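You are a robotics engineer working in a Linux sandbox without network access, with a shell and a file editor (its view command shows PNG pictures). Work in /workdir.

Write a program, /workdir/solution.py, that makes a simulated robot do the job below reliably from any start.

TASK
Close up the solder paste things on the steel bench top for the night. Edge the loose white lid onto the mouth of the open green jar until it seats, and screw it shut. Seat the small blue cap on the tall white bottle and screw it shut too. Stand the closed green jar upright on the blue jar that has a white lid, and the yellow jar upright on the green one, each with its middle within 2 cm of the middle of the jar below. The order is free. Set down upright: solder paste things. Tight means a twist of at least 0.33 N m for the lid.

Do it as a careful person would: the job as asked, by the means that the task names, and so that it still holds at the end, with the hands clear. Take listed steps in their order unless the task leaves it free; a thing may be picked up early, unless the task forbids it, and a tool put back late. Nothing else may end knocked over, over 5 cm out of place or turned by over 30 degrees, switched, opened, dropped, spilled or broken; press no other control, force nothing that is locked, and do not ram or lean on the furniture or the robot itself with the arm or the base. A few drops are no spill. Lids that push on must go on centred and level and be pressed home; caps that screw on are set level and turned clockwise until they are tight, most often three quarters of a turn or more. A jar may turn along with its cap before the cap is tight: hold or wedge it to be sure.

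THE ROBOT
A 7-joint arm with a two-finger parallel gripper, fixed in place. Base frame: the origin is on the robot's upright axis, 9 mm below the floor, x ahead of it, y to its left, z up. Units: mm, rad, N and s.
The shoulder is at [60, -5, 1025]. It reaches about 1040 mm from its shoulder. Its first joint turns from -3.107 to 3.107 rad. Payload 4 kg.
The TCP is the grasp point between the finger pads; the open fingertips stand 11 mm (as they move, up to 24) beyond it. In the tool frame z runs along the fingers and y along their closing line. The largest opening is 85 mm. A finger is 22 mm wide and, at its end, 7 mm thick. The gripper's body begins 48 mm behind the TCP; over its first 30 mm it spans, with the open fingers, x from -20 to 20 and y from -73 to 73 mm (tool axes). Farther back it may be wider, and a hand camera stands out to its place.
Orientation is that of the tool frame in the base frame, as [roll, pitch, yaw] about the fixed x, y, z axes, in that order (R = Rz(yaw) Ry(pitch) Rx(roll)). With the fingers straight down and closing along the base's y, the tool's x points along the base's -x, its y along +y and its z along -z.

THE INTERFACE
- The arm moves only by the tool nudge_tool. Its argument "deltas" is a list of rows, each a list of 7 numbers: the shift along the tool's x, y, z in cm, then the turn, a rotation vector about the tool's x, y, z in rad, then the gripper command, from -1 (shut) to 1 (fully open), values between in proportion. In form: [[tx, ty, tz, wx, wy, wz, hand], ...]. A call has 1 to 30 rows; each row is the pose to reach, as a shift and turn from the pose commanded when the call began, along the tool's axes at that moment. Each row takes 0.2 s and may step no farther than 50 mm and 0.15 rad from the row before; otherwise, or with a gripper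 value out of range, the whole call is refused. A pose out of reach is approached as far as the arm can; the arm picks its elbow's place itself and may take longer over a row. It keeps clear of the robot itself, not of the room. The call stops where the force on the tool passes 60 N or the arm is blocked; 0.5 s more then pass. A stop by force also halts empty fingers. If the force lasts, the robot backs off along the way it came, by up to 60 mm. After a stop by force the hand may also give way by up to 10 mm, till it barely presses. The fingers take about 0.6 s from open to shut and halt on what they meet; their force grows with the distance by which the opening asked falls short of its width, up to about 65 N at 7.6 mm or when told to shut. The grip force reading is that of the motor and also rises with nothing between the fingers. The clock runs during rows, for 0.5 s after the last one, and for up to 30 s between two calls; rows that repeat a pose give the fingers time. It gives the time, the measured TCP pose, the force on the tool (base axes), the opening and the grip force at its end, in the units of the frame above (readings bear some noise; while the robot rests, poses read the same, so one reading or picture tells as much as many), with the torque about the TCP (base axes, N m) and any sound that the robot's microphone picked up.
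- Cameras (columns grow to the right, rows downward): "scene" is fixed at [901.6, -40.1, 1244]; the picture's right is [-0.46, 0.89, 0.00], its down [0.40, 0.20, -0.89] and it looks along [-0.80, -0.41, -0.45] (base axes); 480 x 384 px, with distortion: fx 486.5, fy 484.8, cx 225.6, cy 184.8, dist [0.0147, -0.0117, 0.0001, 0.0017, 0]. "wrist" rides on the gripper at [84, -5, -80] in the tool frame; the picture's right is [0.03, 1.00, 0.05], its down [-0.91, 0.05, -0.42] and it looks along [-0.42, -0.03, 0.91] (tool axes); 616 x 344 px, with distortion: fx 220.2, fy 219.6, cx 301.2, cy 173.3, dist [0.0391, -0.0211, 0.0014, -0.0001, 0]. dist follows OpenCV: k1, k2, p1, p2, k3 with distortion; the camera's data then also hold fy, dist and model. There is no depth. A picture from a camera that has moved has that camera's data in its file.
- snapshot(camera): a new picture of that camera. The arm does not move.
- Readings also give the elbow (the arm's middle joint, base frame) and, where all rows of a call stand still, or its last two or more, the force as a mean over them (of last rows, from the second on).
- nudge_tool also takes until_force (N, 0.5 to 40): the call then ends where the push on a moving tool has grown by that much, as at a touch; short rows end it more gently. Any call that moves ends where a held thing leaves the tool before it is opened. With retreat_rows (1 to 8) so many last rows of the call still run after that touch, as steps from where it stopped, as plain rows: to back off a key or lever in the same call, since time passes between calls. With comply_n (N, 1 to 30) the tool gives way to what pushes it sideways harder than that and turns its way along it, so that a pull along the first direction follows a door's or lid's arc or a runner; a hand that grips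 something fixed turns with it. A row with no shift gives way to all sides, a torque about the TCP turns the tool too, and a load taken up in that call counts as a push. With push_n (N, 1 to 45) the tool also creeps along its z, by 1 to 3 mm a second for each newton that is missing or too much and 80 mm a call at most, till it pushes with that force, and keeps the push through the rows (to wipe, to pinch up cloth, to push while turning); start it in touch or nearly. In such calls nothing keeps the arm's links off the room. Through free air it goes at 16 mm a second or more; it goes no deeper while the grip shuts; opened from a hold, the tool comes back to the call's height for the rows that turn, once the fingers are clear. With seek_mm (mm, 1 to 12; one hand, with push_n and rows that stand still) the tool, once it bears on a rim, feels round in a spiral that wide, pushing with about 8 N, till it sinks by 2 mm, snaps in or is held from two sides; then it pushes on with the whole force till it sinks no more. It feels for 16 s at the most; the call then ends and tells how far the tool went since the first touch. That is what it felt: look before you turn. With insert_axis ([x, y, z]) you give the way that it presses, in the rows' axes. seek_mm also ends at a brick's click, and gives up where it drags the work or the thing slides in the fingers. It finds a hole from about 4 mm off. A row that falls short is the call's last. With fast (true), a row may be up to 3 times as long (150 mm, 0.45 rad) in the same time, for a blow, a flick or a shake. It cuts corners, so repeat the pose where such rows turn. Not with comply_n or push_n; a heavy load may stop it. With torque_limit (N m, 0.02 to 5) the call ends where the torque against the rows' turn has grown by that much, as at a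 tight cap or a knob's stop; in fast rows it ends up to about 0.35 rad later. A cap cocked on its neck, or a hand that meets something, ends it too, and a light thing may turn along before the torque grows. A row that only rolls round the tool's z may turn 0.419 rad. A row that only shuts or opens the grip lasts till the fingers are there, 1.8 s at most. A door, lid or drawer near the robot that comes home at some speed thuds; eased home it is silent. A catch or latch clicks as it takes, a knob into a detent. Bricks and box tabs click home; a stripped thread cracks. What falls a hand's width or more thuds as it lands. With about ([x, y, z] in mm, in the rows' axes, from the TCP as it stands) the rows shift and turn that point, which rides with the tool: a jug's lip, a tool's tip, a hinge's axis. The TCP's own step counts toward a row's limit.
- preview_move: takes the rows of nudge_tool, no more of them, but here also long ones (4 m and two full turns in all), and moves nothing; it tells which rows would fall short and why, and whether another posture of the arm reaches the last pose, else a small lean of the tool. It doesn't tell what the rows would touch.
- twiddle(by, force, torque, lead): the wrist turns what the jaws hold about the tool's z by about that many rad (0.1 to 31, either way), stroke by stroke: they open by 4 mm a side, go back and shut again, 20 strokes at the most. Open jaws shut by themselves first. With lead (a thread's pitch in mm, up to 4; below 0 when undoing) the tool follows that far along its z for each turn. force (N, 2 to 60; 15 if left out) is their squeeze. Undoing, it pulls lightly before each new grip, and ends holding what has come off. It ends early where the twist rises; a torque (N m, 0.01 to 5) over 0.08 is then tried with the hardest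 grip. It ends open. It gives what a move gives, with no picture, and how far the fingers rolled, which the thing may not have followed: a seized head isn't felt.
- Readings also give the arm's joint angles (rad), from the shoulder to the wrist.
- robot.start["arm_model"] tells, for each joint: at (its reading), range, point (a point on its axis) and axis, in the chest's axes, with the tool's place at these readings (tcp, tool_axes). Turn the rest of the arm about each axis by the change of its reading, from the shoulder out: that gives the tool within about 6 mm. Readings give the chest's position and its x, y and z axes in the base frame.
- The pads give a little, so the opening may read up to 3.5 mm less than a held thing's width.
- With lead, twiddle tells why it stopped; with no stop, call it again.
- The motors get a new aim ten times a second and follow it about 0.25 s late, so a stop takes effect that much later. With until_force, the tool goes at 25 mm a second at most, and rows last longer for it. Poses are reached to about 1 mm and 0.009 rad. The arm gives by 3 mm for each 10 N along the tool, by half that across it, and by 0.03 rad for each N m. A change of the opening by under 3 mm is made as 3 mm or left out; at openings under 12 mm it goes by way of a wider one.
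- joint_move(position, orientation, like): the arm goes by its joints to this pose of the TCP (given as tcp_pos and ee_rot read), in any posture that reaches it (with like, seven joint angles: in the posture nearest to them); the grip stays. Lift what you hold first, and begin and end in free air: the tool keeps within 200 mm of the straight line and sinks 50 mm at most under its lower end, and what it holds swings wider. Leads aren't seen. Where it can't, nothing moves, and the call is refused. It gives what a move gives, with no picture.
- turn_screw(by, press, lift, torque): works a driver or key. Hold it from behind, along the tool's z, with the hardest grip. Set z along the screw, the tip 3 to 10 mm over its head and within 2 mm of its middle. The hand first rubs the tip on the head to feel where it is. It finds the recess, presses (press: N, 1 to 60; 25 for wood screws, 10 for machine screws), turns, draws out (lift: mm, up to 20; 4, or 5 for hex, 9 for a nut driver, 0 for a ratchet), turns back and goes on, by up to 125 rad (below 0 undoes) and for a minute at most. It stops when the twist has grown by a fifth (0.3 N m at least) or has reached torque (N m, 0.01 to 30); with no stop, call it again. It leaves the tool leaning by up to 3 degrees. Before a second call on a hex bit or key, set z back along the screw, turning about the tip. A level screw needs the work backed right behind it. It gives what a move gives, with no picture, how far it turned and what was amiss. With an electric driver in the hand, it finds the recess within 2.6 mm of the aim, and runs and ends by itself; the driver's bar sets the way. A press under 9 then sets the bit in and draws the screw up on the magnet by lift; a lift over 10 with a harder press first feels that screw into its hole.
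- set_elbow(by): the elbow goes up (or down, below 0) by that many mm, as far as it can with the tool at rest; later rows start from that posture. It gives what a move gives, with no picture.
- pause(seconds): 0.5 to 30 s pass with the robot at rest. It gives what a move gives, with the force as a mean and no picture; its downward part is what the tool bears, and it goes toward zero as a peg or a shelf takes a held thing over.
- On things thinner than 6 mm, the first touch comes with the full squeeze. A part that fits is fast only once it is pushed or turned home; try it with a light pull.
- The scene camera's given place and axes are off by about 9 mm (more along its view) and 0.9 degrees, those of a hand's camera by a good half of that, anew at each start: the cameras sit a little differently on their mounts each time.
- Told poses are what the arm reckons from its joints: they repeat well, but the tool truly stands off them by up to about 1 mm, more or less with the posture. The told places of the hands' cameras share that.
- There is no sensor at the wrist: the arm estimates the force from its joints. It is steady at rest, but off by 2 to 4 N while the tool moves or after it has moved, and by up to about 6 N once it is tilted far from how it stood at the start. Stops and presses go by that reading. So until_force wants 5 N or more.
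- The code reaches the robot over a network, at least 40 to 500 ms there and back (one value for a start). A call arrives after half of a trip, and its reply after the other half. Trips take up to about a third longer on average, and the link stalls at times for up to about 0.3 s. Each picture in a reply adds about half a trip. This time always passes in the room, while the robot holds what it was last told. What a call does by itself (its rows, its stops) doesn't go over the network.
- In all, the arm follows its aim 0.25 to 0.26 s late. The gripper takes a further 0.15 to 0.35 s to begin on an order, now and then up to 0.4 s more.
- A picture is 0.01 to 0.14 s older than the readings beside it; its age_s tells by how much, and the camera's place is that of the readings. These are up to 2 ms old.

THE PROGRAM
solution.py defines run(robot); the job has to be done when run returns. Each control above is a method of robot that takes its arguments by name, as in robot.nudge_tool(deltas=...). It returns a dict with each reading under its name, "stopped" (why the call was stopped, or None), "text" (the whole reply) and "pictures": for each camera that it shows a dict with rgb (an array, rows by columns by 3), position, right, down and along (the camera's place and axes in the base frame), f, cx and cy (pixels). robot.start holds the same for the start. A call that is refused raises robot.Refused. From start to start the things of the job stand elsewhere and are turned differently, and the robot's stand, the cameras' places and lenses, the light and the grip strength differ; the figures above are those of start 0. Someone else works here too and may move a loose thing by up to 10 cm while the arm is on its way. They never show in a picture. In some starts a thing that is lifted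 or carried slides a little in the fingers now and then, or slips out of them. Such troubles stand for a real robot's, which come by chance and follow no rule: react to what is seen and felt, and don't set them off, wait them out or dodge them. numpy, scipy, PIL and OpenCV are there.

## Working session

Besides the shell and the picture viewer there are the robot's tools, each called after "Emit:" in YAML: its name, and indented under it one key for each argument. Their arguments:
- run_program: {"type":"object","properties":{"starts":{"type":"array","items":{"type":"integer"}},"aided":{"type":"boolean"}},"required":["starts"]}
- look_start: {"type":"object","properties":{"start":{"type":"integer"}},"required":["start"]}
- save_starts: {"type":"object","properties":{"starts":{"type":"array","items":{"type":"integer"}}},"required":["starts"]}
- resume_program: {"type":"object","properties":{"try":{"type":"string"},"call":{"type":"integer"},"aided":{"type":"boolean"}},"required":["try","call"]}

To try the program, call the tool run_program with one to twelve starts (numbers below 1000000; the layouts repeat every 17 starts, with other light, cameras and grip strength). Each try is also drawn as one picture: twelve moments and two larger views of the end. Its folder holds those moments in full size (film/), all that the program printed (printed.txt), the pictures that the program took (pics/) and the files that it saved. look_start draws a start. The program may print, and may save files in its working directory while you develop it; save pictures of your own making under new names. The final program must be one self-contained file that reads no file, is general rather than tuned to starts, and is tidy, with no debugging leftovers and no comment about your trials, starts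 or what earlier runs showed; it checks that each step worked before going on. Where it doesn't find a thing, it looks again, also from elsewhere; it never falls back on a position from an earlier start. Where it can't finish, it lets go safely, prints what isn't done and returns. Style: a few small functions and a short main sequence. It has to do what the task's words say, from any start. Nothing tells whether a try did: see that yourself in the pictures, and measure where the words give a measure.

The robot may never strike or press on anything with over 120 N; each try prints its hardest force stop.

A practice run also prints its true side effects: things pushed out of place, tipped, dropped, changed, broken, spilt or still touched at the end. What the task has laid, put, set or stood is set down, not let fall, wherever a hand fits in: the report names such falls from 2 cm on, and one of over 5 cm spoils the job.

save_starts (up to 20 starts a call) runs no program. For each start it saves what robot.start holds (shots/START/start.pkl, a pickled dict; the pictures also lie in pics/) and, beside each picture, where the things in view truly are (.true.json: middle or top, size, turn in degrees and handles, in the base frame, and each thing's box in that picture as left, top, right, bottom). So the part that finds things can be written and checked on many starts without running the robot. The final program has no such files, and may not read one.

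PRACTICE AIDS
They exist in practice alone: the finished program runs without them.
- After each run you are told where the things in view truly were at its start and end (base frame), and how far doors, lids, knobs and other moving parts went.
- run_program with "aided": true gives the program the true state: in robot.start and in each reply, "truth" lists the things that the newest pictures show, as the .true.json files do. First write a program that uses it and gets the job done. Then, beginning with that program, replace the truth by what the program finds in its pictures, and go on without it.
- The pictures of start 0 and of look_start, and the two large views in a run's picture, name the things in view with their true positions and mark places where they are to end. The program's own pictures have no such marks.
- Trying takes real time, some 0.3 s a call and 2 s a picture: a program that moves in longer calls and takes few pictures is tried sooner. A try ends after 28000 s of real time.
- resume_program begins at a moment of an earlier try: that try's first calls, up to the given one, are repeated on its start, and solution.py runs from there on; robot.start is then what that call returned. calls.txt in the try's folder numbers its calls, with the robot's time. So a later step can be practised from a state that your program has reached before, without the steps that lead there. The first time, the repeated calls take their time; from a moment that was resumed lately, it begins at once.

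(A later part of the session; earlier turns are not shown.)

Emit:
run_program:
  starts: [20,21,28,30,27,19,32,23,17,25,12,22]
  aided: true

```text
start 20: the program ran to its end; ended at 901 s after 548 calls; force stops 0; side effects: none; picture: runs/016_start20/film.png
truly, at the start (base frame, mm): solder paste jar middle [549.0, -444.0, 854.0], turned -145.0 degrees; alcohol bottle middle [234.0, -374.0, 921.0], turned 39.0 degrees; solder paste jar middle [559.0, -156.0, 854.0], turned -161.0 degrees; solder paste jar middle [646.0, -58.0, 854.0], turned 61.0 degrees; lid middle [559.0, -156.0, 887.0], turned -161.0 degrees; lid middle [646.0, -58.0, 887.0], turned 61.0 degrees; lid middle [356.0, -315.0, 828.0], turned 0.0 degrees; paste mixer start button middle [730.0, -237.0, 871.0], slid to -0.0 (shut 0.0, open 4.0); lid middle [470.0, -378.0, 825.0], turned 25.0 degrees
truly, at the end (base frame, mm): solder paste jar middle [559.0, -155.0, 932.0], turned 106.0 degrees; alcohol bottle middle [233.0, -375.0, 921.0], turned -35.0 degrees; solder paste jar middle [559.0, -156.0, 854.0], turned -161.0 degrees; solder paste jar middle [559.0, -155.0, 1009.0], turned -22.0 degrees; lid middle [559.0, -155.0, 1042.0], turned -22.0 degrees; lid middle [559.0, -155.0, 965.0], turned 133.0 degrees; lid middle [559.0, -156.0, 887.0], turned -161.0 degrees; paste mixer start button middle [730.0, -237.0, 871.0], slid to -0.0 (shut 0.0, open 4.0); paste mixer lid middle [904.0, -259.0, 1032.0], turned to -0.0 degrees (shut 0.0, open 85.0); paste mixer time dial middle [795.0, -158.0, 864.0], turned to -0.0 degrees (shut 0.0, open 180.0); paste mixer power switch middle [865.0, -82.0, 864.0], turned to 0.0 degrees (shut 0.0, open 90.0); viscometer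 spindle middle [608.0, -574.0, 1071.0], turned to 0.0 degrees (shut 0.0, open 360.0)
truly, parts that move: paste mixer start button slides from 0 (shut) to 4 (open) mm: -0 at the start, -0 to -0 on the way, -0 at the end; paste mixer time dial turns from 0 (shut) to 180 (open) degrees: -0 at the start, -0 to -0 on the way, -0 at the end; paste mixer lid turns from 0 (shut) to 85 (open) degrees: -0 at the start, -0 to -0 on the way, -0 at the end; viscometer spindle turns from 0 (shut) to 360 (open) degrees: 0 at the start, 0 to 0 on the way, 0 at the end; viscometer power switch turns from 0 (shut) to 90 (open) degrees: 0 at the start, 0 to 0 on the way, 0 at the end; viscometer head slides from 0 (shut) to 58 (open) mm: 0 at the start, 0 to 0 on the way, 0 at the end; spatulas drawer slides from 0 (shut) to 374 (open) mm: 0 at the start, 0 to 0 on the way, 0 at the end; paste mixer power switch turns from 0 (shut) to 90 (open) degrees: 0 at the start, 0 to 0 on the way, 0 at the end
seat 17.16805074971171
Trouble: the cap did not seat.
seat 1.368050749711756
sunk 2.799999999999727
twist 28 -0.07250000000000001 0.40850000000000003
twist 39.48102815177479 0.0675 0.3245
twist 54.48102815177479 -0.005 0.629
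The cap is screwed on with about 0.63 N m.
relocate (np.float64(3731.4432253030623), array([ 550.  , -445.  ,  905.38,    2.38,    0.  ,    0.  ]))
seat 0.2226462349645999
sunk 2.900000000000091
twist 28 -0.1175 0.27349999999999997
twist 43 -0.15750000000000003 0.4275
twist 55 0.0075 0.3545
twist 55 0.07500000000000001 0.22499999999999998
twist 55 0.0675 0.3165
The lid is screwed on with about 0.43 N m.
The green jar stands on the blue jar, 1 mm off its middle.
The yellow jar stands on the green jar, 1 mm off its middle.

start 21: the program ran to its end; ended at 711 s after 393 calls; force stops 0; side effects: none; picture: runs/016_start21/film.png
truly, at the start (base frame, mm): solder paste jar middle [344.0, -590.0, 767.0], turned -136.0 degrees; alcohol bottle middle [144.0, -668.0, 828.0], turned 40.0 degrees; solder paste jar middle [390.0, -484.0, 767.0], turned 150.0 degrees; solder paste jar middle [504.0, -516.0, 767.0], turned -9.0 degrees; lid middle [150.0, -414.0, 744.0], turned -53.0 degrees; lid middle [390.0, -484.0, 797.0], turned 150.0 degrees; lid middle [184.0, -554.0, 741.0], turned -62.0 degrees
truly, at the end (base frame, mm): solder paste jar middle [391.0, -485.0, 837.0], turned 156.0 degrees; alcohol bottle middle [143.0, -669.0, 828.0], turned -8.0 degrees; solder paste jar middle [390.0, -484.0, 767.0], turned 150.0 degrees; solder paste jar middle [391.0, -486.0, 907.0], turned -73.0 degrees; lid middle [391.0, -486.0, 937.0], turned -73.0 degrees; lid middle [391.0, -485.0, 867.0], turned -78.0 degrees; lid middle [390.0, -484.0, 797.0], turned 150.0 degrees; paste mixer power switch middle [470.0, -655.0, 777.0], turned to 0.0 degrees (shut 0.0, open 90.0); paste mixer lid middle [365.0, -780.0, 928.0], turned to -0.0 degrees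 (shut 0.0, open 85.0); paste mixer time dial middle [378.0, -646.0, 777.0], turned to 0.0 degrees (shut 0.0, open 180.0); paste mixer start button middle [285.0, -643.0, 782.0], slid to -0.0 (shut 0.0, open 4.0); lid middle [143.0, -669.0, 914.0], turned 170.0 degrees
truly, parts that move: viscometer spindle turns from 0 (shut) to 360 (open) degrees: 0 at the start, 0 to 0 on the way, 0 at the end; viscometer head slides from 0 (shut) to 52 (open) mm: 0 at the start, 0 to 0 on the way, 0 at the end; viscometer power switch turns from 0 (shut) to 90 (open) degrees: 0 at the start, 0 to 0 on the way, 0 at the end; paste mixer start button slides from 0 (shut) to 4 (open) mm: -0 at the start, -0 to -0 on the way, -0 at the end; paste mixer lid turns from 0 (shut) to 85 (open) degrees: -0 at the start, -0 to -0 on the way, -0 at the end; paste mixer time dial turns from 0 (shut) to 180 (open) degrees: 0 at the start, 0 to 0 on the way, 0 at the end; paste mixer power switch turns from 0 (shut) to 90 (open) degrees: 0 at the start, 0 to 0 on the way, 0 at the end; spatulas drawer slides from 0 (shut) to 337 (open) mm: 0 at the start, 0 to 0 on the way, 0 at the end
seat 0.7188993244357107
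sunk 2.199999999999932
twist 28 0.045 0.10099999999999999
twist 43 -0.07 0.49399999999999994
The cap is screwed on with about 0.49 N m.
relocate (np.float64(5401.907358654574), array([ 345.  , -587.5 ,  816.85,    2.62,    0.  ,    0.  ]))
seat -0.15086175646729316
sunk 2.3999999999999773
twist 28 -0.05 0.296
twist 43 -0.08249999999999999 0.3265
twist 55 -0.005 0.443
The lid is screwed on with about 0.44 N m.
The green jar stands on the blue jar, 1 mm off its middle.
The yellow jar stands on the green jar, 1 mm off its middle.

start 28: the program ran to its end; ended at 566 s after 355 calls; force stops 0; side effects: none; picture: runs/016_start28/film.png
truly, at the start (base frame, mm): solder paste jar middle [717.0, -277.0, 868.0], turned -149.0 degrees; alcohol bottle middle [350.0, -417.0, 935.0], turned 40.0 degrees; solder paste jar middle [653.0, 13.0, 868.0], turned -130.0 degrees; solder paste jar middle [756.0, 128.0, 868.0], turned 60.0 degrees; lid middle [463.0, -178.0, 842.0], turned 23.0 degrees; viscometer spindle middle [664.0, -462.0, 1087.0], turned to 0.0 degrees (shut 0.0, open 360.0); viscometer power switch middle [588.0, -402.0, 878.0], turned to 0.0 degrees (shut 0.0, open 90.0); lid middle [595.0, -235.0, 838.0], turned 24.0 degrees; viscometer head middle [703.0, -496.0, 1187.0], slid to 0.0 (shut 0.0, open 58.0)
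truly, at the end (base frame, mm): solder paste jar middle [717.0, -277.0, 868.0], turned -149.0 degrees; alcohol bottle middle [352.0, -420.0, 935.0], turned 40.0 degrees; solder paste jar middle [653.0, 13.0, 868.0], turned -130.0 degrees; solder paste jar middle [756.0, 128.0, 868.0], turned 60.0 degrees; lid middle [595.0, -235.0, 838.0], turned 24.0 degrees; viscometer power switch middle [588.0, -402.0, 878.0], turned to 0.0 degrees (shut 0.0, open 90.0); paste mixer start button middle [757.0, -112.0, 884.0], slid to -0.0 (shut 0.0, open 4.0); lid middle [501.0, -180.0, 842.0], turned 27.0 degrees; viscometer head middle [703.0, -496.0, 1187.0], slid to 0.0 (shut 0.0, open 58.0); paste mixer lid middle [935.0, -119.0, 1048.0], turned to -0.0 degrees (shut 0.0, open 85.0); paste mixer time dial middle [816.0, -26.0, 878.0], turned to -0.0 degrees (shut 0.0, open 180.0); lid middle [653.0, 13.0, 901.0], turned -130.0 degrees; spatulas drawer middle [527.0, -197.0, 657.0], slid to 0.0 (shut 0.0, open 378.0); paste mixer power switch middle [880.0, 56.0, 878.0], turned to 0.0 degrees (shut 0.0, open 90.0); lid middle [756.0, 128.0, 901.0], turned 60.0 degrees
truly, parts that move: viscometer spindle turns from 0 (shut) to 360 (open) degrees: 0 at the start, 0 to 0 on the way, 0 at the end; viscometer power switch turns from 0 (shut) to 90 (open) degrees: 0 at the start, 0 to 0 on the way, 0 at the end; viscometer head slides from 0 (shut) to 58 (open) mm: 0 at the start, 0 to 0 on the way, 0 at the end; paste mixer start button slides from 0 (shut) to 4 (open) mm: -0 at the start, -0 to -0 on the way, -0 at the end; paste mixer time dial turns from 0 (shut) to 180 (open) degrees: -0 at the start, -0 to -0 on the way, -0 at the end; paste mixer lid turns from 0 (shut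) to 85 (open) degrees: -0 at the start, -0 to -0 on the way, -0 at the end; paste mixer power switch turns from 0 (shut) to 90 (open) degrees: 0 at the start, 0 to 0 on the way, 0 at the end; spatulas drawer slides from 0 (shut) to 378 (open) mm: 0 at the start, 0 to 0 on the way, 0 at the end
Trouble: the blue jar is not where it was seen.
seat 12.884379634206425
Trouble: the cap did not seat.
Trouble: the cap has moved.
Trouble: the cap has moved.
Trouble: the cap has moved.
Trouble: the cap has moved.
relocate (np.float64(7671.444005070407), array([ 717.5 , -280.  ,  919.41,   -1.25,    0.  ,    0.  ]))
Trouble: the open jar has moved.
relocate (np.float64(6334.68627661709), array([ 712.7 , -276.  ,  919.41,   -1.25,    0.  ,    0.  ]))
Trouble: the open jar has moved.
relocate (np.float64(6707.906449052286), array([ 714.3 , -276.8 ,  919.41,   -1.25,    0.  ,    0.  ]))
Trouble: the open jar has moved.
relocate (np.float64(5945.263334935811), array([ 712.7 , -274.  ,  919.41,   -1.25,    0.  ,    0.  ]))
Trouble: the open jar has moved.
relocate (np.float64(6631.001541099411), array([ 714.3 , -276.4 ,  919.41,   -1.25,    0.  ,    0.  ]))
Trouble: the open jar has moved.
Not done: capping the bottle.
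Not done: closing the green jar.
Not done: green jar on the blue one.
Not done: yellow jar on the green one.

start 30: the program ran to its end; ended at 1507 s after 801 calls; force stops 0; side effects: none; picture: runs/016_start30/film.png
truly, at the start (base frame, mm): solder paste jar middle [293.0, -652.0, 892.0], turned -13.0 degrees; alcohol bottle middle [25.0, -599.0, 961.0], turned 17.0 degrees; solder paste jar middle [381.0, -378.0, 892.0], turned 176.0 degrees; solder paste jar middle [522.0, -385.0, 892.0], turned -11.0 degrees; lid middle [118.0, -372.0, 865.0], turned -15.0 degrees
truly, at the end (base frame, mm): solder paste jar middle [381.0, -377.0, 972.0], turned -146.0 degrees; alcohol bottle middle [24.0, -597.0, 961.0], turned 17.0 degrees; solder paste jar middle [381.0, -378.0, 892.0], turned 176.0 degrees; solder paste jar middle [381.0, -377.0, 1053.0], turned -71.0 degrees; lid middle [381.0, -377.0, 1087.0], turned -71.0 degrees; lid middle [381.0, -377.0, 1006.0], turned 101.0 degrees; lid middle [381.0, -378.0, 926.0], turned 176.0 degrees; paste mixer time dial middle [511.0, -559.0, 902.0], turned to -0.0 degrees (shut 0.0, open 180.0); paste mixer start button middle [406.0, -577.0, 909.0], slid to -0.0 (shut 0.0, open 4.0); paste mixer lid middle [527.0, -713.0, 1077.0], turned to -0.0 degrees (shut 0.0, open 85.0); paste mixer power switch middle [618.0, -548.0, 902.0], turned to 0.0 degrees (shut 0.0, open 90.0); lid middle [151.0, -388.0, 875.0], turned 53.0 degrees
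truly, parts that move: viscometer spindle turns from 0 (shut) to 360 (open) degrees: 0 at the start, 0 to 0 on the way, 0 at the end; viscometer head slides from 0 (shut) to 60 (open) mm: 0 at the start, 0 to 0 on the way, 0 at the end; viscometer power switch turns from 0 (shut) to 90 (open) degrees: 0 at the start, 0 to 0 on the way, 0 at the end; paste mixer start button slides from 0 (shut) to 4 (open) mm: -0 at the start, -0 to -0 on the way, -0 at the end; paste mixer lid turns from 0 (shut) to 85 (open) degrees: -0 at the start, -0 to -0 on the way, -0 at the end; paste mixer time dial turns from 0 (shut) to 180 (open) degrees: -0 at the start, -0 to -0 on the way, -0 at the end; spatulas drawer slides from 0 (shut) to 388 (open) mm: 0 at the start, 0 to 0 on the way, 0 at the end; paste mixer power switch turns from 0 (shut) to 90 (open) degrees: 0 at the start, 0 to 0 on the way, 0 at the end
Trouble: the arm was stopped on its way: stopped in row 5: the held thing left the tool; the commanded pose is now the measured one.
seat 14.691019937386727
Trouble: the cap did not seat.
seat 15.991019937386682
Trouble: the cap did not seat.
seat 15.09101993738659
Trouble: the cap did not seat.
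Trouble: the cap was not found.
relocate (np.float64(4061.4313019398032), array([ 292.5 , -655.  ,  943.75,   -1.  ,    0.  ,    0.  ]))
seat -0.051919591365958695
sunk 3.2000000000000455
twist 28 0.045000000000000005 0.321
twist 43 0.14250000000000002 0.3974999999999999
twist 55 0.19 0.40599999999999997
The lid is screwed on with about 0.41 N m.
Trouble: the green jar is not in the fingers.
The green jar stands on the blue jar, 0 mm off its middle.
The yellow jar stands on the green jar, 0 mm off its middle.
Not done: capping the bottle.

start 27: the program ran to its end; ended at 600 s after 432 calls; force stops 0; side effects: none; picture: runs/016_start27/film.png
truly, at the start (base frame, mm): solder paste jar middle [604.0, -137.0, 872.0], turned -75.0 degrees; alcohol bottle middle [297.0, -502.0, 939.0], turned -105.0 degrees; solder paste jar middle [661.0, -1.0, 872.0], turned -151.0 degrees; solder paste jar middle [747.0, 64.0, 872.0], turned 24.0 degrees; lid middle [661.0, -1.0, 905.0], turned -151.0 degrees; lid middle [432.0, -173.0, 846.0], turned -4.0 degrees; lid middle [747.0, 64.0, 905.0], turned 24.0 degrees; lid middle [561.0, -251.0, 842.0], turned 26.0 degrees
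truly, at the end (base frame, mm): solder paste jar middle [659.0, -2.0, 950.0], turned -138.0 degrees; alcohol bottle middle [296.0, -502.0, 939.0], turned -153.0 degrees; solder paste jar middle [661.0, -2.0, 872.0], turned -151.0 degrees; solder paste jar middle [660.0, -2.0, 1028.0], turned 105.0 degrees; lid middle [660.0, -2.0, 1061.0], turned 105.0 degrees; lid middle [659.0, -2.0, 983.0], turned 138.0 degrees; lid middle [661.0, -2.0, 905.0], turned -151.0 degrees; paste mixer time dial middle [773.0, -148.0, 882.0], turned to -0.0 degrees (shut 0.0, open 180.0); paste mixer start button middle [703.0, -225.0, 888.0], slid to -0.0 (shut 0.0, open 4.0); paste mixer lid middle [877.0, -257.0, 1051.0], turned to -0.0 degrees (shut 0.0, open 85.0); paste mixer power switch middle [847.0, -76.0, 882.0], turned to 0.0 degrees (shut 0.0, open 90.0)
truly, parts that move: paste mixer time dial turns from 0 (shut) to 180 (open) degrees: -0 at the start, -0 to -0 on the way, -0 at the end; paste mixer start button slides from 0 (shut) to 4 (open) mm: -0 at the start, -0 to -0 on the way, -0 at the end; paste mixer lid turns from 0 (shut) to 85 (open) degrees: -0 at the start, -0 to -0 on the way, -0 at the end; paste mixer power switch turns from 0 (shut) to 90 (open) degrees: 0 at the start, 0 to 0 on the way, 0 at the end; viscometer spindle turns from 0 (shut) to 360 (open) degrees: 0 at the start, 0 to 0 on the way, 0 at the end; viscometer power switch turns from 0 (shut) to 90 (open) degrees: 0 at the start, 0 to 0 on the way, 0 at the end; viscometer head slides from 0 (shut) to 58 (open) mm: 0 at the start, 0 to 0 on the way, 0 at the end; spatulas drawer slides from 0 (shut) to 376 (open) mm: 0 at the start, 0 to 0 on the way, 0 at the end
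seat -1.527236777063763
sunk 3.0
twist 28 -0.0025 0.2585
twist 43 0.0 0.48200000000000004
The cap is screwed on with about 0.48 N m.
seat -0.25081562036587
sunk 2.9999999999998863
twist 28 -0.017499999999999998 0.30750000000000005
twist 43 -0.02 0.39
twist 55 0.022500000000000003 0.4475
The lid is screwed on with about 0.45 N m.
The green jar stands on the blue jar, 1 mm off its middle.
Trouble: the yellow jar stands 11 mm off the middle.
Trouble: the yellow jar stands 11 mm off the middle.
The yellow jar stands on the green jar, 1 mm off its middle.

start 19: the program ran to its end; ended at 598 s after 370 calls; force stops 0; side effects: none; picture: runs/016_start19/film.png
truly, at the start (base frame, mm): solder paste jar middle [414.0, -301.0, 801.0], turned -125.0 degrees; alcohol bottle middle [428.0, -567.0, 864.0], turned 67.0 degrees; solder paste jar middle [585.0, -63.0, 801.0], turned -158.0 degrees; solder paste jar middle [670.0, 38.0, 801.0], turned 65.0 degrees; lid middle [585.0, -63.0, 832.0], turned -158.0 degrees; lid middle [388.0, -216.0, 777.0], turned 51.0 degrees; lid middle [670.0, 38.0, 832.0], turned 65.0 degrees; lid middle [509.0, -273.0, 773.0], turned 6.0 degrees; paste mixer start button middle [708.0, -183.0, 817.0], slid to -0.0 (shut 0.0, open 4.0)
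truly, at the end (base frame, mm): solder paste jar middle [585.0, -62.0, 874.0], turned -88.0 degrees; alcohol bottle middle [436.0, -422.0, 864.0], turned 29.0 degrees; solder paste jar middle [585.0, -63.0, 801.0], turned -158.0 degrees; solder paste jar middle [586.0, -62.0, 947.0], turned 54.0 degrees; lid middle [586.0, -62.0, 978.0], turned 54.0 degrees; lid middle [585.0, -62.0, 905.0], turned -164.0 degrees; paste mixer lid middle [872.0, -197.0, 969.0], turned to -0.0 degrees (shut 0.0, open 85.0); lid middle [585.0, -63.0, 832.0], turned -158.0 degrees; paste mixer start button middle [708.0, -183.0, 817.0], slid to -0.0 (shut 0.0, open 4.0); paste mixer time dial middle [766.0, -106.0, 811.0], turned to 0.0 degrees (shut 0.0, open 180.0); paste mixer power switch middle [829.0, -32.0, 811.0], turned to 0.0 degrees (shut 0.0, open 90.0); lid middle [436.0, -422.0, 955.0], turned -151.0 degrees; viscometer spindle middle [607.0, -505.0, 1006.0], turned to 0.0 degrees (shut 0.0, open 360.0); viscometer head middle [641.0, -538.0, 1098.0], slid to 0.0 (shut 0.0, open 54.0); viscometer power switch middle [538.0, -446.0, 811.0], turned to 0.0 degrees (shut 0.0, open 90.0)
truly, parts that move: paste mixer start button slides from 0 (shut) to 4 (open) mm: -0 at the start, -0 to -0 on the way, -0 at the end; paste mixer lid turns from 0 (shut) to 85 (open) degrees: -0 at the start, -0 to -0 on the way, -0 at the end; paste mixer time dial turns from 0 (shut) to 180 (open) degrees: 0 at the start, 0 to 0 on the way, 0 at the end; viscometer spindle turns from 0 (shut) to 360 (open) degrees: 0 at the start, 0 to 0 on the way, 0 at the end; viscometer head slides from 0 (shut) to 54 (open) mm: 0 at the start, 0 to 0 on the way, 0 at the end; viscometer power switch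 turns from 0 (shut) to 90 (open) degrees: 0 at the start, 0 to 0 on the way, 0 at the end; paste mixer power switch turns from 0 (shut) to 90 (open) degrees: 0 at the start, 0 to 0 on the way, 0 at the end; spatulas drawer slides from 0 (shut) to 352 (open) mm: 0 at the start, 0 to 0 on the way, 0 at the end
relocate (np.float64(1193.2523335142507), array([ 430.  , -567.5 ,  971.56,   -0.25,    0.  ,    0.  ]))
seat 1.6407974954688598
sunk 3.2999999999999545
twist 28 -0.01 0.382
twist 42.21989528795812 0.02 0.5519999999999999
The cap is screwed on with about 0.55 N m.
seat 0.2003592025046146
sunk 2.8999999999999773
twist 28 -0.0775 0.3855
twist 41.83657587548638 -0.14 0.53
The lid is screwed on with about 0.53 N m.
The green jar stands on the blue jar, 1 mm off its middle.
The yellow jar stands on the green jar, 1 mm off its middle.

start 32: the program ran to its end; ended at 2921 s after 1957 calls; force stops 0; side effects: old paste tipped; old paste/cap was dropped, not set down; picture: runs/016_start32/film.png
truly, at the start (base frame, mm): solder paste jar middle [612.0, -218.0, 854.0], turned 2.0 degrees; alcohol bottle middle [410.0, -498.0, 921.0], turned 174.0 degrees; solder paste jar middle [522.0, -98.0, 854.0], turned -147.0 degrees; solder paste jar middle [626.0, 14.0, 854.0], turned 64.0 degrees; lid middle [304.0, -255.0, 828.0], turned 45.0 degrees; lid middle [522.0, -98.0, 887.0], turned -147.0 degrees; lid middle [454.0, -330.0, 824.0], turned 105.0 degrees; viscometer spindle middle [587.0, -515.0, 1071.0], turned to 0.0 degrees (shut 0.0, open 360.0)
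truly, at the end (base frame, mm): solder paste jar middle [523.0, -97.0, 931.0], turned -7.0 degrees; alcohol bottle middle [409.0, -496.0, 921.0], turned 125.0 degrees; solder paste jar middle [522.0, -99.0, 854.0], turned -147.0 degrees; solder paste jar middle [441.0, -20.0, 850.0], turned -129.0 degrees
truly, parts that move: viscometer spindle turns from 0 (shut) to 360 (open) degrees: 0 at the start, 0 to 0 on the way, 0 at the end; paste mixer start button slides from 0 (shut) to 4 (open) mm: -0 at the start, -0 to -0 on the way, -0 at the end; paste mixer lid turns from 0 (shut) to 85 (open) degrees: -0 at the start, -0 to -0 on the way, -0 at the end; paste mixer time dial turns from 0 (shut) to 180 (open) degrees: -0 at the start, -0 to -0 on the way, -0 at the end; viscometer head slides from 0 (shut) to 58 (open) mm: 0 at the start, 0 to 0 on the way, 0 at the end; viscometer power switch turns from 0 (shut) to 90 (open) degrees: 0 at the start, 0 to 0 on the way, 0 at the end; spatulas drawer slides from 0 (shut) to 374 (open) mm: 0 at the start, 0 to 0 on the way, 0 at the end; paste mixer power switch turns from 0 (shut) to 90 (open) degrees: 0 at the start, 0 to 0 on the way, 0 at the end
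seat 17.242890097215422
Trouble: the cap did not seat.
seat 1.6428900972155134
sunk 2.900000000000091
twist 28 0.10250000000000001 0.26149999999999995
twist 43 0.0075 0.5665000000000001
The cap is screwed on with about 0.57 N m.
relocate (np.float64(3528.924705747251), array([ 612.5 , -220.  ,  904.79,   -1.25,    0.  ,    0.  ]))
seat 0.11151425276000282
sunk 2.8999999999999773
twist 28 -0.05 0.522
The lid is screwed on with about 0.52 N m.
The green jar stands on the blue jar, 1 mm off its middle.
Trouble: the yellow jar was not found.
Trouble: the yellow jar was not found.
Trouble: the yellow jar was not found.
Trouble: the yellow jar was not found.
Trouble: the yellow jar was not found.
Not done: yellow jar on the green one.

start 23: the program ran to its end; ended at 2208 s after 1613 calls; force stops 0; side effects: bench paste tipped; picture: runs/016_start23/film.png
truly, at the start (base frame, mm): solder paste jar middle [371.0, -526.0, 905.0], turned 74.0 degrees; alcohol bottle middle [26.0, -441.0, 975.0], turned 114.0 degrees; solder paste jar middle [429.0, -331.0, 905.0], turned -178.0 degrees; solder paste jar middle [574.0, -332.0, 905.0], turned 8.0 degrees; lid middle [135.0, -326.0, 878.0], turned 38.0 degrees; lid middle [195.0, -474.0, 874.0], turned -8.0 degrees; lid middle [429.0, -331.0, 939.0], turned -178.0 degrees; viscometer spindle middle [76.0, -785.0, 1133.0], turned to 0.0 degrees (shut 0.0, open 360.0)
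truly, at the end (base frame, mm): solder paste jar middle [451.0, -487.0, 902.0], turned -86.0 degrees; alcohol bottle middle [25.0, -438.0, 975.0], turned 69.0 degrees; solder paste jar middle [429.0, -331.0, 905.0], turned -178.0 degrees; solder paste jar middle [574.0, -332.0, 905.0], turned 8.0 degrees
truly, parts that move: viscometer spindle turns from 0 (shut) to 360 (open) degrees: 0 at the start, 0 to 0 on the way, 0 at the end; viscometer power switch turns from 0 (shut) to 90 (open) degrees: 0 at the start, 0 to 0 on the way, 0 at the end; viscometer head slides from 0 (shut) to 60 (open) mm: 0 at the start, 0 to 0 on the way, 0 at the end; paste mixer start button slides from 0 (shut) to 4 (open) mm: -0 at the start, -0 to -0 on the way, -0 at the end; paste mixer time dial turns from 0 (shut) to 180 (open) degrees: -0 at the start, -0 to -0 on the way, -0 at the end; paste mixer lid turns from 0 (shut) to 85 (open) degrees: -0 at the start, -0 to -0 on the way, -0 at the end; spatulas drawer slides from 0 (shut) to 392 (open) mm: 0 at the start, 0 to 0 on the way, 0 at the end; paste mixer power switch turns from 0 (shut) to 90 (open) degrees: 0 at the start, 0 to 0 on the way, 0 at the end
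seat -1.3677047289502298
sunk 2.9999999999997726
twist 28 0.025 0.359
twist 43 -0.0275 0.6174999999999999
The cap is screwed on with about 0.62 N m.
relocate (np.float64(1250.058667734684), array([ 372.5 , -527.5 ,  957.53,    2.62,    0.  ,    0.  ]))
seat -0.13157277969992265
sunk 3.2000000000000455
twist 28 0.0975 0.23850000000000002
twist 43 0.0025 0.4075
twist 55 0.14250000000000002 0.5315000000000001
The lid is screwed on with about 0.53 N m.
Trouble: the arm was stopped on its way: stopped in row 1: the held thing left the tool; the commanded pose is now the measured one.
Trouble: the green jar was not found.
Trouble: the green jar was not found.
Trouble: the green jar was not found.
Trouble: the green jar was not found.
Not done: green jar on the blue one.
Not done: yellow jar on the green one.

start 17: the program ran to its end; ended at 969 s after 673 calls; force stops 0; side effects: none; picture: runs/016_start17/film.png
truly, at the start (base frame, mm): solder paste jar middle [340.0, -525.0, 792.0], turned -172.0 degrees; alcohol bottle middle [17.0, -586.0, 853.0], turned 75.0 degrees; solder paste jar middle [429.0, -358.0, 792.0], turned 160.0 degrees; solder paste jar middle [542.0, -359.0, 792.0], turned -2.0 degrees; lid middle [174.0, -348.0, 768.0], turned 26.0 degrees; viscometer spindle middle [114.0, -748.0, 989.0], turned to 0.0 degrees (shut 0.0, open 360.0); lid middle [215.0, -458.0, 765.0], turned -28.0 degrees; viscometer head middle [116.0, -794.0, 1079.0], slid to 0.0 (shut 0.0, open 52.0)
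truly, at the end (base frame, mm): solder paste jar middle [428.0, -358.0, 862.0], turned -20.0 degrees; alcohol bottle middle [16.0, -586.0, 853.0], turned 4.0 degrees; solder paste jar middle [429.0, -358.0, 792.0], turned 160.0 degrees; solder paste jar middle [429.0, -358.0, 933.0], turned -74.0 degrees; lid middle [429.0, -358.0, 963.0], turned -74.0 degrees; lid middle [428.0, -358.0, 892.0], turned 84.0 degrees; lid middle [429.0, -358.0, 822.0], turned 160.0 degrees; paste mixer time dial middle [494.0, -578.0, 801.0], turned to 0.0 degrees (shut 0.0, open 180.0); paste mixer power switch middle [587.0, -570.0, 801.0], turned to 0.0 degrees (shut 0.0, open 90.0); paste mixer lid middle [506.0, -714.0, 954.0], turned to -0.0 degrees (shut 0.0, open 85.0); paste mixer start button middle [401.0, -593.0, 807.0], slid to -0.0 (shut 0.0, open 4.0)
truly, parts that move: viscometer spindle turns from 0 (shut) to 360 (open) degrees: 0 at the start, 0 to 0 on the way, 0 at the end; viscometer head slides from 0 (shut) to 52 (open) mm: 0 at the start, 0 to 0 on the way, 0 at the end; viscometer power switch turns from 0 (shut) to 90 (open) degrees: 0 at the start, 0 to 0 on the way, 0 at the end; paste mixer start button slides from 0 (shut) to 4 (open) mm: -0 at the start, -0 to -0 on the way, -0 at the end; paste mixer lid turns from 0 (shut) to 85 (open) degrees: -0 at the start, -0 to -0 on the way, -0 at the end; paste mixer time dial turns from 0 (shut) to 180 (open) degrees: 0 at the start, 0 to 0 on the way, 0 at the end; paste mixer power switch turns from 0 (shut) to 90 (open) degrees: 0 at the start, 0 to 0 on the way, 0 at the end; spatulas drawer slides from 0 (shut) to 340 (open) mm: 0 at the start, 0 to 0 on the way, 0 at the end
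seat -10.287147800296566
Trouble: the cap did not seat.
seat -10.08714780029652
Trouble: the cap did not seat.
seat -2.187147800296543
sunk 2.599999999999909
twist 28 0.13 0.057999999999999996
twist 43 -0.1675 0.4295
twist 55 -0.2575 0.6194999999999999
The cap is screwed on with about 0.62 N m.
relocate (np.float64(703.3800296690637), array([ 340.  , -525.  ,  840.5 ,   -1.25,    0.  ,    0.  ]))
Trouble: the open jar has moved.
relocate (np.float64(703.3800296690637), array([ 340.  , -525.  ,  840.5 ,   -1.25,    0.  ,    0.  ]))
Trouble: the arm was stopped on its way: stopped in row 1: the held thing left the tool; the commanded pose is now the measured one.
relocate (np.float64(6577.895460030596), array([ 425.6 , -537.8 ,  840.5 ,    2.75,    0.  ,    0.  ]))
Trouble: the open jar is not in the fingers.
relocate (np.float64(5809.131125026161), array([ 457.4 , -523.6 ,  840.5 ,    2.38,    0.  ,    0.  ]))
seat -3.5037271379140975
sunk 1.7000000000000455
twist 28 -0.1675 0.22950000000000004
twist 43 -0.0925 0.2525
twist 55 -0.095 0.31300000000000006
twist 55 -0.04 0.33799999999999997
twist 55 -0.057499999999999996 0.2615
The lid is screwed on with about 0.34 N m.
The green jar stands on the blue jar, 1 mm off its middle.
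The yellow jar stands on the green jar, 1 mm off its middle.

start 25: the program ran to its end; ended at 521 s after 368 calls; force stops 0; side effects: none; picture: runs/016_start25/film.png
truly, at the start (base frame, mm): solder paste jar middle [274.0, -588.0, 775.0], turned -155.0 degrees; alcohol bottle middle [35.0, -526.0, 836.0], turned -20.0 degrees; solder paste jar middle [373.0, -522.0, 775.0], turned 151.0 degrees; solder paste jar middle [502.0, -526.0, 775.0], turned 3.0 degrees; lid middle [129.0, -461.0, 752.0], turned -3.0 degrees; viscometer spindle middle [-31.0, -799.0, 973.0], turned to 0.0 degrees (shut 0.0, open 360.0)
truly, at the end (base frame, mm): solder paste jar middle [373.0, -522.0, 846.0], turned 120.0 degrees; alcohol bottle middle [33.0, -525.0, 836.0], turned -65.0 degrees; solder paste jar middle [373.0, -522.0, 775.0], turned 151.0 degrees; solder paste jar middle [372.0, -521.0, 916.0], turned -70.0 degrees; lid middle [372.0, -521.0, 946.0], turned -70.0 degrees; lid middle [373.0, -522.0, 876.0], turned 150.0 degrees; lid middle [373.0, -522.0, 805.0], turned 151.0 degrees; paste mixer power switch middle [461.0, -685.0, 785.0], turned to 0.0 degrees (shut 0.0, open 90.0); paste mixer time dial middle [367.0, -681.0, 785.0], turned to 0.0 degrees (shut 0.0, open 180.0); paste mixer lid middle [361.0, -817.0, 937.0], turned to -0.0 degrees (shut 0.0, open 85.0); paste mixer start button middle [273.0, -684.0, 790.0], slid to -0.0 (shut 0.0, open 4.0); lid middle [33.0, -525.0, 924.0], turned -106.0 degrees
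truly, parts that move: viscometer spindle turns from 0 (shut) to 360 (open) degrees: 0 at the start, 0 to 0 on the way, 0 at the end; viscometer head slides from 0 (shut) to 52 (open) mm: 0 at the start, 0 to 0 on the way, 0 at the end; viscometer power switch turns from 0 (shut) to 90 (open) degrees: 0 at the start, 0 to 0 on the way, 0 at the end; paste mixer start button slides from 0 (shut) to 4 (open) mm: -0 at the start, -0 to -0 on the way, -0 at the end; paste mixer time dial turns from 0 (shut) to 180 (open) degrees: 0 at the start, 0 to 0 on the way, 0 at the end; paste mixer lid turns from 0 (shut) to 85 (open) degrees: -0 at the start, -0 to -0 on the way, -0 at the end; paste mixer power switch turns from 0 (shut) to 90 (open) degrees: 0 at the start, 0 to 0 on the way, 0 at the end; spatulas drawer slides from 0 (shut) to 340 (open) mm: 0 at the start, 0 to 0 on the way, 0 at the end
seat 1.8083539298073674
sunk 2.599999999999909
twist 28 -0.08750000000000001 0.3675
twist 43 -0.05499999999999999 0.655
The cap is screwed on with about 0.66 N m.
relocate (np.float64(502.83178548110254), array([ 275.  , -587.5 ,  824.02,    2.38,    0.  ,    0.  ]))
seat 0.88457736035582
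sunk 2.5000000000001137
twist 28 -0.0775 0.3375
twist 43 -0.07 0.488
The lid is screwed on with about 0.49 N m.
The green jar stands on the blue jar, 0 mm off its middle.
The yellow jar stands on the green jar, 1 mm off its middle.

start 12: the program ran to its end; ended at 2426 s after 1691 calls; force stops 3, the hardest at 66 N; side effects: none; picture: runs/016_start12/film.png
truly, at the start (base frame, mm): solder paste jar middle [488.0, -274.0, 868.0], turned -116.0 degrees; alcohol bottle middle [318.0, -435.0, 936.0], turned 154.0 degrees; solder paste jar middle [572.0, -145.0, 868.0], turned -146.0 degrees; solder paste jar middle [676.0, -57.0, 868.0], turned 22.0 degrees; lid middle [325.0, -301.0, 841.0], turned -6.0 degrees; lid middle [467.0, -376.0, 838.0], turned -12.0 degrees; viscometer power switch middle [462.0, -537.0, 878.0], turned to 0.0 degrees (shut 0.0, open 90.0); viscometer spindle middle [525.0, -612.0, 1088.0], turned to 0.0 degrees (shut 0.0, open 360.0)
truly, at the end (base frame, mm): solder paste jar middle [447.0, -349.0, 868.0], turned 128.0 degrees; alcohol bottle middle [316.0, -434.0, 936.0], turned 106.0 degrees; solder paste jar middle [572.0, -145.0, 868.0], turned -146.0 degrees; solder paste jar middle [676.0, -57.0, 868.0], turned 22.0 degrees
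truly, parts that move: viscometer power switch turns from 0 (shut) to 90 (open) degrees: 0 at the start, 0 to 0 on the way, 0 at the end; viscometer spindle turns from 0 (shut) to 360 (open) degrees: 0 at the start, 0 to 0 on the way, 0 at the end; viscometer head slides from 0 (shut) to 59 (open) mm: 0 at the start, 0 to 0 on the way, 0 at the end; paste mixer start button slides from 0 (shut) to 4 (open) mm: -0 at the start, -0 to -0 on the way, -0 at the end; paste mixer time dial turns from 0 (shut) to 180 (open) degrees: -0 at the start, -0 to -0 on the way, -0 at the end; paste mixer lid turns from 0 (shut) to 85 (open) degrees: -0 at the start, -0 to -0 on the way, -0 at the end; paste mixer power switch turns from 0 (shut) to 90 (open) degrees: 0 at the start, 0 to 0 on the way, 0 at the end; spatulas drawer slides from 0 (shut) to 380 (open) mm: 0 at the start, 0 to 0 on the way, 0 at the end
seat 1.5719064096226703
sunk 3.0
twist 28 0.05500000000000001 0.23700000000000004
twist 43 -0.03 0.6179999999999999
The cap is screwed on with about 0.62 N m.
seat -0.8101861921238651
sunk 0.39999999999997726
twist 28 0.0125 0.05150000000000002
twist 43 -0.0825 0.1605
twist 55 -0.0175 0.023500000000000004
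twist 55 -0.03 0.09799999999999999
twist 55 -0.01 0.09
Trouble: the lid turns without getting tight.
Trouble: the lid was not found.
Trouble: the lid was not found.
Trouble: the lid was not found.
Trouble: the lid was not found.
Not done: closing the green jar.
Not done: green jar on the blue one.
Not done: yellow jar on the green one.

start 22: the program ran to its end; ended at 893 s after 486 calls; force stops 0; side effects: none; picture: runs/016_start22/film.png
truly, at the start (base frame, mm): solder paste jar middle [283.0, -563.0, 805.0], turned -114.0 degrees; alcohol bottle middle [-16.0, -560.0, 867.0], turned 2.0 degrees; solder paste jar middle [315.0, -457.0, 805.0], turned 159.0 degrees; solder paste jar middle [436.0, -436.0, 805.0], turned 10.0 degrees; lid middle [315.0, -457.0, 835.0], turned 159.0 degrees; lid middle [436.0, -436.0, 835.0], turned 10.0 degrees; lid middle [42.0, -426.0, 781.0], turned -12.0 degrees
truly, at the end (base frame, mm): solder paste jar middle [315.0, -458.0, 877.0], turned 150.0 degrees; alcohol bottle middle [-20.0, -557.0, 867.0], turned -73.0 degrees; solder paste jar middle [315.0, -458.0, 805.0], turned 159.0 degrees; solder paste jar middle [315.0, -458.0, 949.0], turned -78.0 degrees; lid middle [315.0, -458.0, 980.0], turned -78.0 degrees; paste mixer start button middle [403.0, -619.0, 820.0], slid to -0.0 (shut 0.0, open 4.0); paste mixer lid middle [508.0, -744.0, 971.0], turned to -0.0 degrees (shut 0.0, open 85.0); paste mixer time dial middle [498.0, -605.0, 814.0], turned to -0.0 degrees (shut 0.0, open 180.0); paste mixer power switch middle [593.0, -599.0, 814.0], turned to 0.0 degrees (shut 0.0, open 90.0); viscometer spindle middle [106.0, -772.0, 1007.0], turned to 0.0 degrees (shut 0.0,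 open 360.0); viscometer head middle [107.0, -819.0, 1099.0], slid to 0.0 (shut 0.0, open 54.0); lid middle [-20.0, -557.0, 957.0], turned 83.0 degrees
truly, parts that move: viscometer spindle turns from 0 (shut) to 360 (open) degrees: 0 at the start, 0 to 0 on the way, 0 at the end; viscometer head slides from 0 (shut) to 54 (open) mm: 0 at the start, 0 to 0 on the way, 0 at the end; viscometer power switch turns from 0 (shut) to 90 (open) degrees: 0 at the start, 0 to 0 on the way, 0 at the end; paste mixer start button slides from 0 (shut) to 4 (open) mm: -0 at the start, -0 to -0 on the way, -0 at the end; paste mixer time dial turns from 0 (shut) to 180 (open) degrees: -0 at the start, -0 to -0 on the way, -0 at the end; paste mixer lid turns from 0 (shut) to 85 (open) degrees: -0 at the start, -0 to -0 on the way, -0 at the end; spatulas drawer slides from 0 (shut) to 348 (open) mm: 0 at the start, 0 to 0 on the way, 0 at the end; paste mixer power switch turns from 0 (shut) to 90 (open) degrees: 0 at the start, 0 to 0 on the way, 0 at the end
seat -0.7583456912176416
sunk 3.3999999999999773
twist 28 -0.10750000000000001 0.34750000000000003
twist 43 -0.0975 0.2735
twist 55 -0.0675 0.5555
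The cap is screwed on with about 0.56 N m.
relocate (np.float64(212.91067034244045), array([ 285.  , -565.  ,  854.44,   -1.25,    0.  ,    0.  ]))
Trouble: the open jar has moved.
relocate (np.float64(156.63898676591026), array([ 283.8 , -562.6 ,  854.44,   -1.25,    0.  ,    0.  ]))
seat -1.1402702257374813
sunk 2.900000000000091
twist 28 -0.14 0.08
twist 43 0.02 0.218
twist 55 -0.0175 0.4735
The lid is screwed on with about 0.47 N m.
The green jar stands on the blue jar, 1 mm off its middle.
Trouble: the yellow jar is not in the fingers.
The yellow jar stands on the green jar, 0 mm off its middle.
```

```bash
cd /workdir; for s in 20 32 23; do echo == $s; grep "TRUE\|Trouble\|mount\|held thing\|thud\|^real" runs/016_start$s/log.txt | cut -c1-200 | head -42; done
```

```text
== 20
   mount [ 3.46  3.5  -6.6 ] [-3.2  -4.52 -4.62] [0.08 0.22 0.25 0.22 0.13 0.04 0.04 0.05 0.21 0.97 0.23]
   TRUE 26 lid [ 356. -315.  867.] tilt 0 rel [-0.7 -0.2 15. ]
   TRUE 27 lid [ 212. -460. 1058.] tilt 0 rel [-0.8 -0.  14.1]
   TRUE 28 lid [ 235. -374. 1047.] tilt 0 rel [-0.8 -0.  13.8]
   TRUE 29 lid [ 235. -375. 1036.] tilt 0 rel [-0.2 -0.  14.7]
## Trouble: the cap did not seat.
   TRUE 30 lid [ 389. -301.  853.] tilt 0 rel [-0.2 -0.3 14.5]
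   TRUE 31 lid [ 389. -301.  828.] tilt 0 rel [-1.2  0.2 14.4]
   TRUE 55 lid [ 389. -301.  867.] tilt 1 rel [-0.2 -0.6 15.2]
   TRUE 56 lid [ 309. -421. 1057.] tilt 1 rel [ 0.5 -0.5 14.3]
   TRUE 58 lid [ 233. -374. 1020.] tilt 0 rel [ 0.8  0.6 14.9]
   TRUE 59 lid [ 234. -375. 1017.] tilt 0 rel [ 0.1  0.3 17.2]
   TRUE 65 te jar [ 544. -431.  882.] tilt 0 rel [18.1  0.3 40.6]
   TRUE 66 te jar [ 562. -283.  875.] tilt 1 rel [19.5  0.1 42.1]
   TRUE 67 te jar [ 570. -291.  854.] tilt 0 rel [20.1 -0.1 41.3]
   TRUE 71 lid [ 470. -378.  857.] tilt 0 rel [-0.4 -0.3 15.8]
   TRUE 72 lid [ 577. -378.  922.] tilt 1 rel [-1.   0.1 15.4]
   TRUE 73 lid [ 570. -292.  910.] tilt 0 rel [ 0.6 -0.3 15.5]
   TRUE 74 lid [ 570. -292.  890.] tilt 0 rel [ 0.1  0.2 15.6]
   TRUE 75 lid [ 571. -292.  887.] tilt 0 rel [ 1.   0.4 17.8]
   TRUE 78 te jar [ 566. -293.  854.] tilt 0 rel [ 1.1 -0.1 50.4]
   TRUE 78 lid [ 566. -293.  887.] tilt 0 rel [ 1.1  0.1 17.4]
   TRUE 80 te jar [ 562. -291.  854.] tilt 0 rel [88.4  6.1 89. ]
   TRUE 80 lid [ 562. -291.  887.] tilt 0 rel [88.4  6.1 56. ]
   TRUE 83 lid [ 562. -290.  918.] tilt 0 rel [-0.1 -0.  15.4]
   TRUE 84 te jar [553. -68. 894.] tilt 0 rel [-0.3 -0.1 48.3]
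   TRUE 84 lid [553. -68. 927.] tilt 0 rel [-0.1 -0.2 15.3]
   TRUE 85 te jar [ 560. -155.  955.] tilt 0 rel [-0.8  0.3 48.7]
   TRUE 85 lid [ 560. -155.  988.] tilt 0 rel [-0.7  0.2 15.7]
   TRUE 86 te jar [ 559. -155.  932.] tilt 0 rel [-0.4  0.4 48.1]
   TRUE 86 lid [ 559. -156.  965.] tilt 0 rel [-0.1 -0.5 15.1]
   TRUE 91 lid [646. -58. 918.] tilt 0 rel [ 0.  -0.4 15.6]
   TRUE 92 te jar [576. -69. 973.] tilt 1 rel [ 0.3  0.2 47.9]
   TRUE 92 lid [ 576.  -70. 1006.] tilt 1 rel [ 1.1 -0.2 14.9]
   TRUE 93 te jar [ 559. -155. 1033.] tilt 1 rel [ 0.1 -0.6 47.4]
   TRUE 93 lid [ 558. -155. 1066.] tilt 1 rel [ 1.  -0.4 14.4]
   TRUE 94 te jar [ 559. -155. 1010.] tilt 1 rel [-0.  -0.7 47.3]
   TRUE 94 lid [ 558. -155. 1043.] tilt 1 rel [ 1.  -0.5 14.3]
real 2112.882045984268 cpu 68.693991883
== 32
   mount [ 4.54 -1.13 -0.99] [-5.1  -8.97 10.37] [0.31 0.33 0.31 0.17 0.03 0.19 0.15 0.62 0.19 0.48 0.91]
   TRUE 26 lid [ 303. -255.  867.] tilt 0 rel [ 0.3 -0.6 14.2]
   TRUE 27 lid [ 457. -434. 1068.] tilt 0 rel [ 0.7  0.1 14.2]
   TRUE 28 lid [ 411. -498. 1046.] tilt 0 rel [ 0.6 -0.4 14. ]
   TRUE 29 lid [ 410. -499. 1036.] tilt 0 rel [ 0.9 -0.1 14.1]
## Trouble: the cap did not seat.
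   TRUE 30 lid [ 359. -288.  853.] tilt 0 rel [ 0.6 -0.5 14.1]
   TRUE 31 lid [ 359. -288.  828.] tilt 0 rel [ 0.4 -0.6 13.9]
   TRUE 35 lid [ 359. -288.  866.] tilt 1 rel [ 0.3 -0.6 14.5]
   TRUE 36 lid [ 459. -430. 1067.] tilt 1 rel [ 0.4  0.5 14.2]
   TRUE 38 lid [ 410. -497. 1020.] tilt 0 rel [ 0.4  0.4 14.5]
   TRUE 39 lid [ 410. -497. 1017.] tilt 0 rel [ 0.2  0.5 15.7]
   TRUE 44 te jar [ 598. -218.  881.] tilt 0 rel [19.7 -0.3 41. ]
   TRUE 45 te jar [ 542. -221.  875.] tilt 0 rel [20.5  0.5 40.7]
   TRUE 46 te jar [ 553. -221.  854.] tilt 0 rel [20.2 -0.1 40.4]
   TRUE 50 lid [ 455. -329.  856.] tilt 0 rel [ 0.4  0.1 15.5]
   TRUE 51 lid [ 589. -148.  935.] tilt 0 rel [ 0.7  0.1 15. ]
   TRUE 52 lid [ 553. -221.  910.] tilt 0 rel [ 1.   0.5 14.7]
   TRUE 53 lid [ 553. -221.  890.] tilt 0 rel [ 0.2  0.5 14.9]
   TRUE 54 lid [ 554. -220.  887.] tilt 0 rel [ 0.6  0.3 16.8]
   TRUE 58 lid [ 554. -220.  919.] tilt 0 rel [ 0.3 -0.6 13.8]
   TRUE 59 te jar [480. -27. 946.] tilt 0 rel [-0.   0.9 47.4]
   TRUE 59 lid [481. -27. 979.] tilt 0 rel [ 0.4  0.1 14.4]
   TRUE 60 te jar [522. -98. 956.] tilt 1 rel [ 0.5 -0.3 47.6]
   TRUE 60 lid [522. -98. 989.] tilt 1 rel [ 0.2 -0.2 14.6]
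   TRUE 61 te jar [522. -98. 932.] tilt 0 rel [ 0.2 -0.5 46.6]
   TRUE 61 lid [522. -98. 965.] tilt 1 rel [ 0.  -0.4 13.6]
   TRUE 66 te jar [636.  23. 880.] tilt 0 rel [21.   0.1 44.3]
   TRUE 66 lid [636.  23. 913.] tilt 0 rel [ 6.5 -0.  14.6]
   TRUE 67 te jar [ 465. -117. 1027.] tilt 26 rel [20.7  0.5 44.1]
   TRUE 67 lid [ 451. -121. 1057.] tilt 26 rel [ 6.2  0.1 14.1]
   TRUE 68 te jar [ 505.  -86. 1037.] tilt 26 rel [21.4 -0.3 42.8]
   TRUE 68 lid [ 517.  -94. 1066.] tilt 26 rel [ 7.1 -0.5 13.7]
   TRUE 69 te jar [ 505.  -85. 1017.] tilt 26 rel [20.9 -0.2 43.2]
   TRUE 69 lid [ 517.  -93. 1046.] tilt 26 rel [ 6.6 -0.2 14.1]
t658 stack>set_down>let_go>grip 1 522.9 -96.6 1060.6 | 2.75 0.000 -0.002 F 0.0 -1.4 2.1 Tz 0.15 w 77.2 g 0.0 q7 2.73  heard: thud
   TRUE 70 te jar [441. -20. 850.] tilt 90 rel [193.9 -11.1 258. ]
   TRUE 70 lid [415.   1. 851.] tilt 90 rel [226.9 -16.3 256.9]
## Trouble: the yellow jar was not found.
## Trouble: the yellow jar was not found.
## Trouble: the yellow jar was not found.
## Trouble: the yellow jar was not found.
== 23
   mount [2.87 1.93 2.34] [-3.47 12.14  9.87] [0.1  0.08 0.11 0.09 0.49 0.11 0.28 0.06 0.33 0.16]
   TRUE 26 lid [ 134. -326.  918.] tilt 0 rel [ 0.7 -0.4 12.6]
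   TRUE 27 lid [  68. -512. 1129.] tilt 1 rel [-0.2 -0.3 12.8]
   TRUE 28 lid [  25. -440. 1109.] tilt 0 rel [ 0.3  0.3 13.1]
   TRUE 29 lid [  25. -439. 1079.] tilt 0 rel [ 0.3  0.5 13. ]
   TRUE 30 lid [  26. -439. 1076.] tilt 0 rel [ 1.4  0.3 15.1]
   TRUE 31 bottle [  25. -438.  975.] tilt 0 rel [  1.   -0.1 115.4]
   TRUE 35 te jar [ 366. -523.  938.] tilt 0 rel [ 7.6 -0.8 45.9]
   TRUE 36 te jar [ 373. -483.  929.] tilt 1 rel [ 5.8 -0.1 46. ]
   TRUE 37 te jar [ 376. -486.  905.] tilt 0 rel [ 6.2 -0.3 45.2]
   TRUE 41 lid [ 195. -473.  906.] tilt 0 rel [-0.8  0.3 14.8]
   TRUE 42 lid [ 460. -474.  987.] tilt 0 rel [-1.4  0.  15.2]
   TRUE 43 lid [ 375. -487.  964.] tilt 0 rel [-0.9  0.  14.1]
   TRUE 44 lid [ 374. -487.  943.] tilt 0 rel [-0.4 -0.5 14.4]
   TRUE 45 lid [ 375. -487.  939.] tilt 0 rel [ 0.4 -0.3 17.6]
   TRUE 50 te jar [ 374. -488.  905.] tilt 0 rel [-0.6 -0.5 48.8]
   TRUE 51 te jar [ 431. -489.  911.] tilt 69 rel [-10.9  54.9  74.4]
   TRUE 51 lid [ 463. -489.  924.] tilt 69 rel [-16.6  86.3  61.2]
t534 stack>locate>look_down_on>travel>move 6 378.6 -485.2 990.1 | 2.74 0.004 0.002 F 0.0 5.3 -0.2 Tz 0.07 w 8.0 g 0.6 q7 2.60 stopped in row 1: the held thing left the tool; the commande
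## Trouble: the arm was stopped on its way: stopped in row 1: the held thing left the tool; the commanded pose is now the measured one.
   TRUE 52 te jar [ 451. -487.  902.] tilt 90 rel [154.7  29.2 103.9]
   TRUE 52 lid [ 485. -486.  902.] tilt 90 rel [186.6  41.  104. ]
## Trouble: the green jar was not found.
## Trouble: the green jar was not found.
## Trouble: the green jar was not found.
## Trouble: the green jar was not found.
real 5917.449232816696 cpu 161.821805392
```

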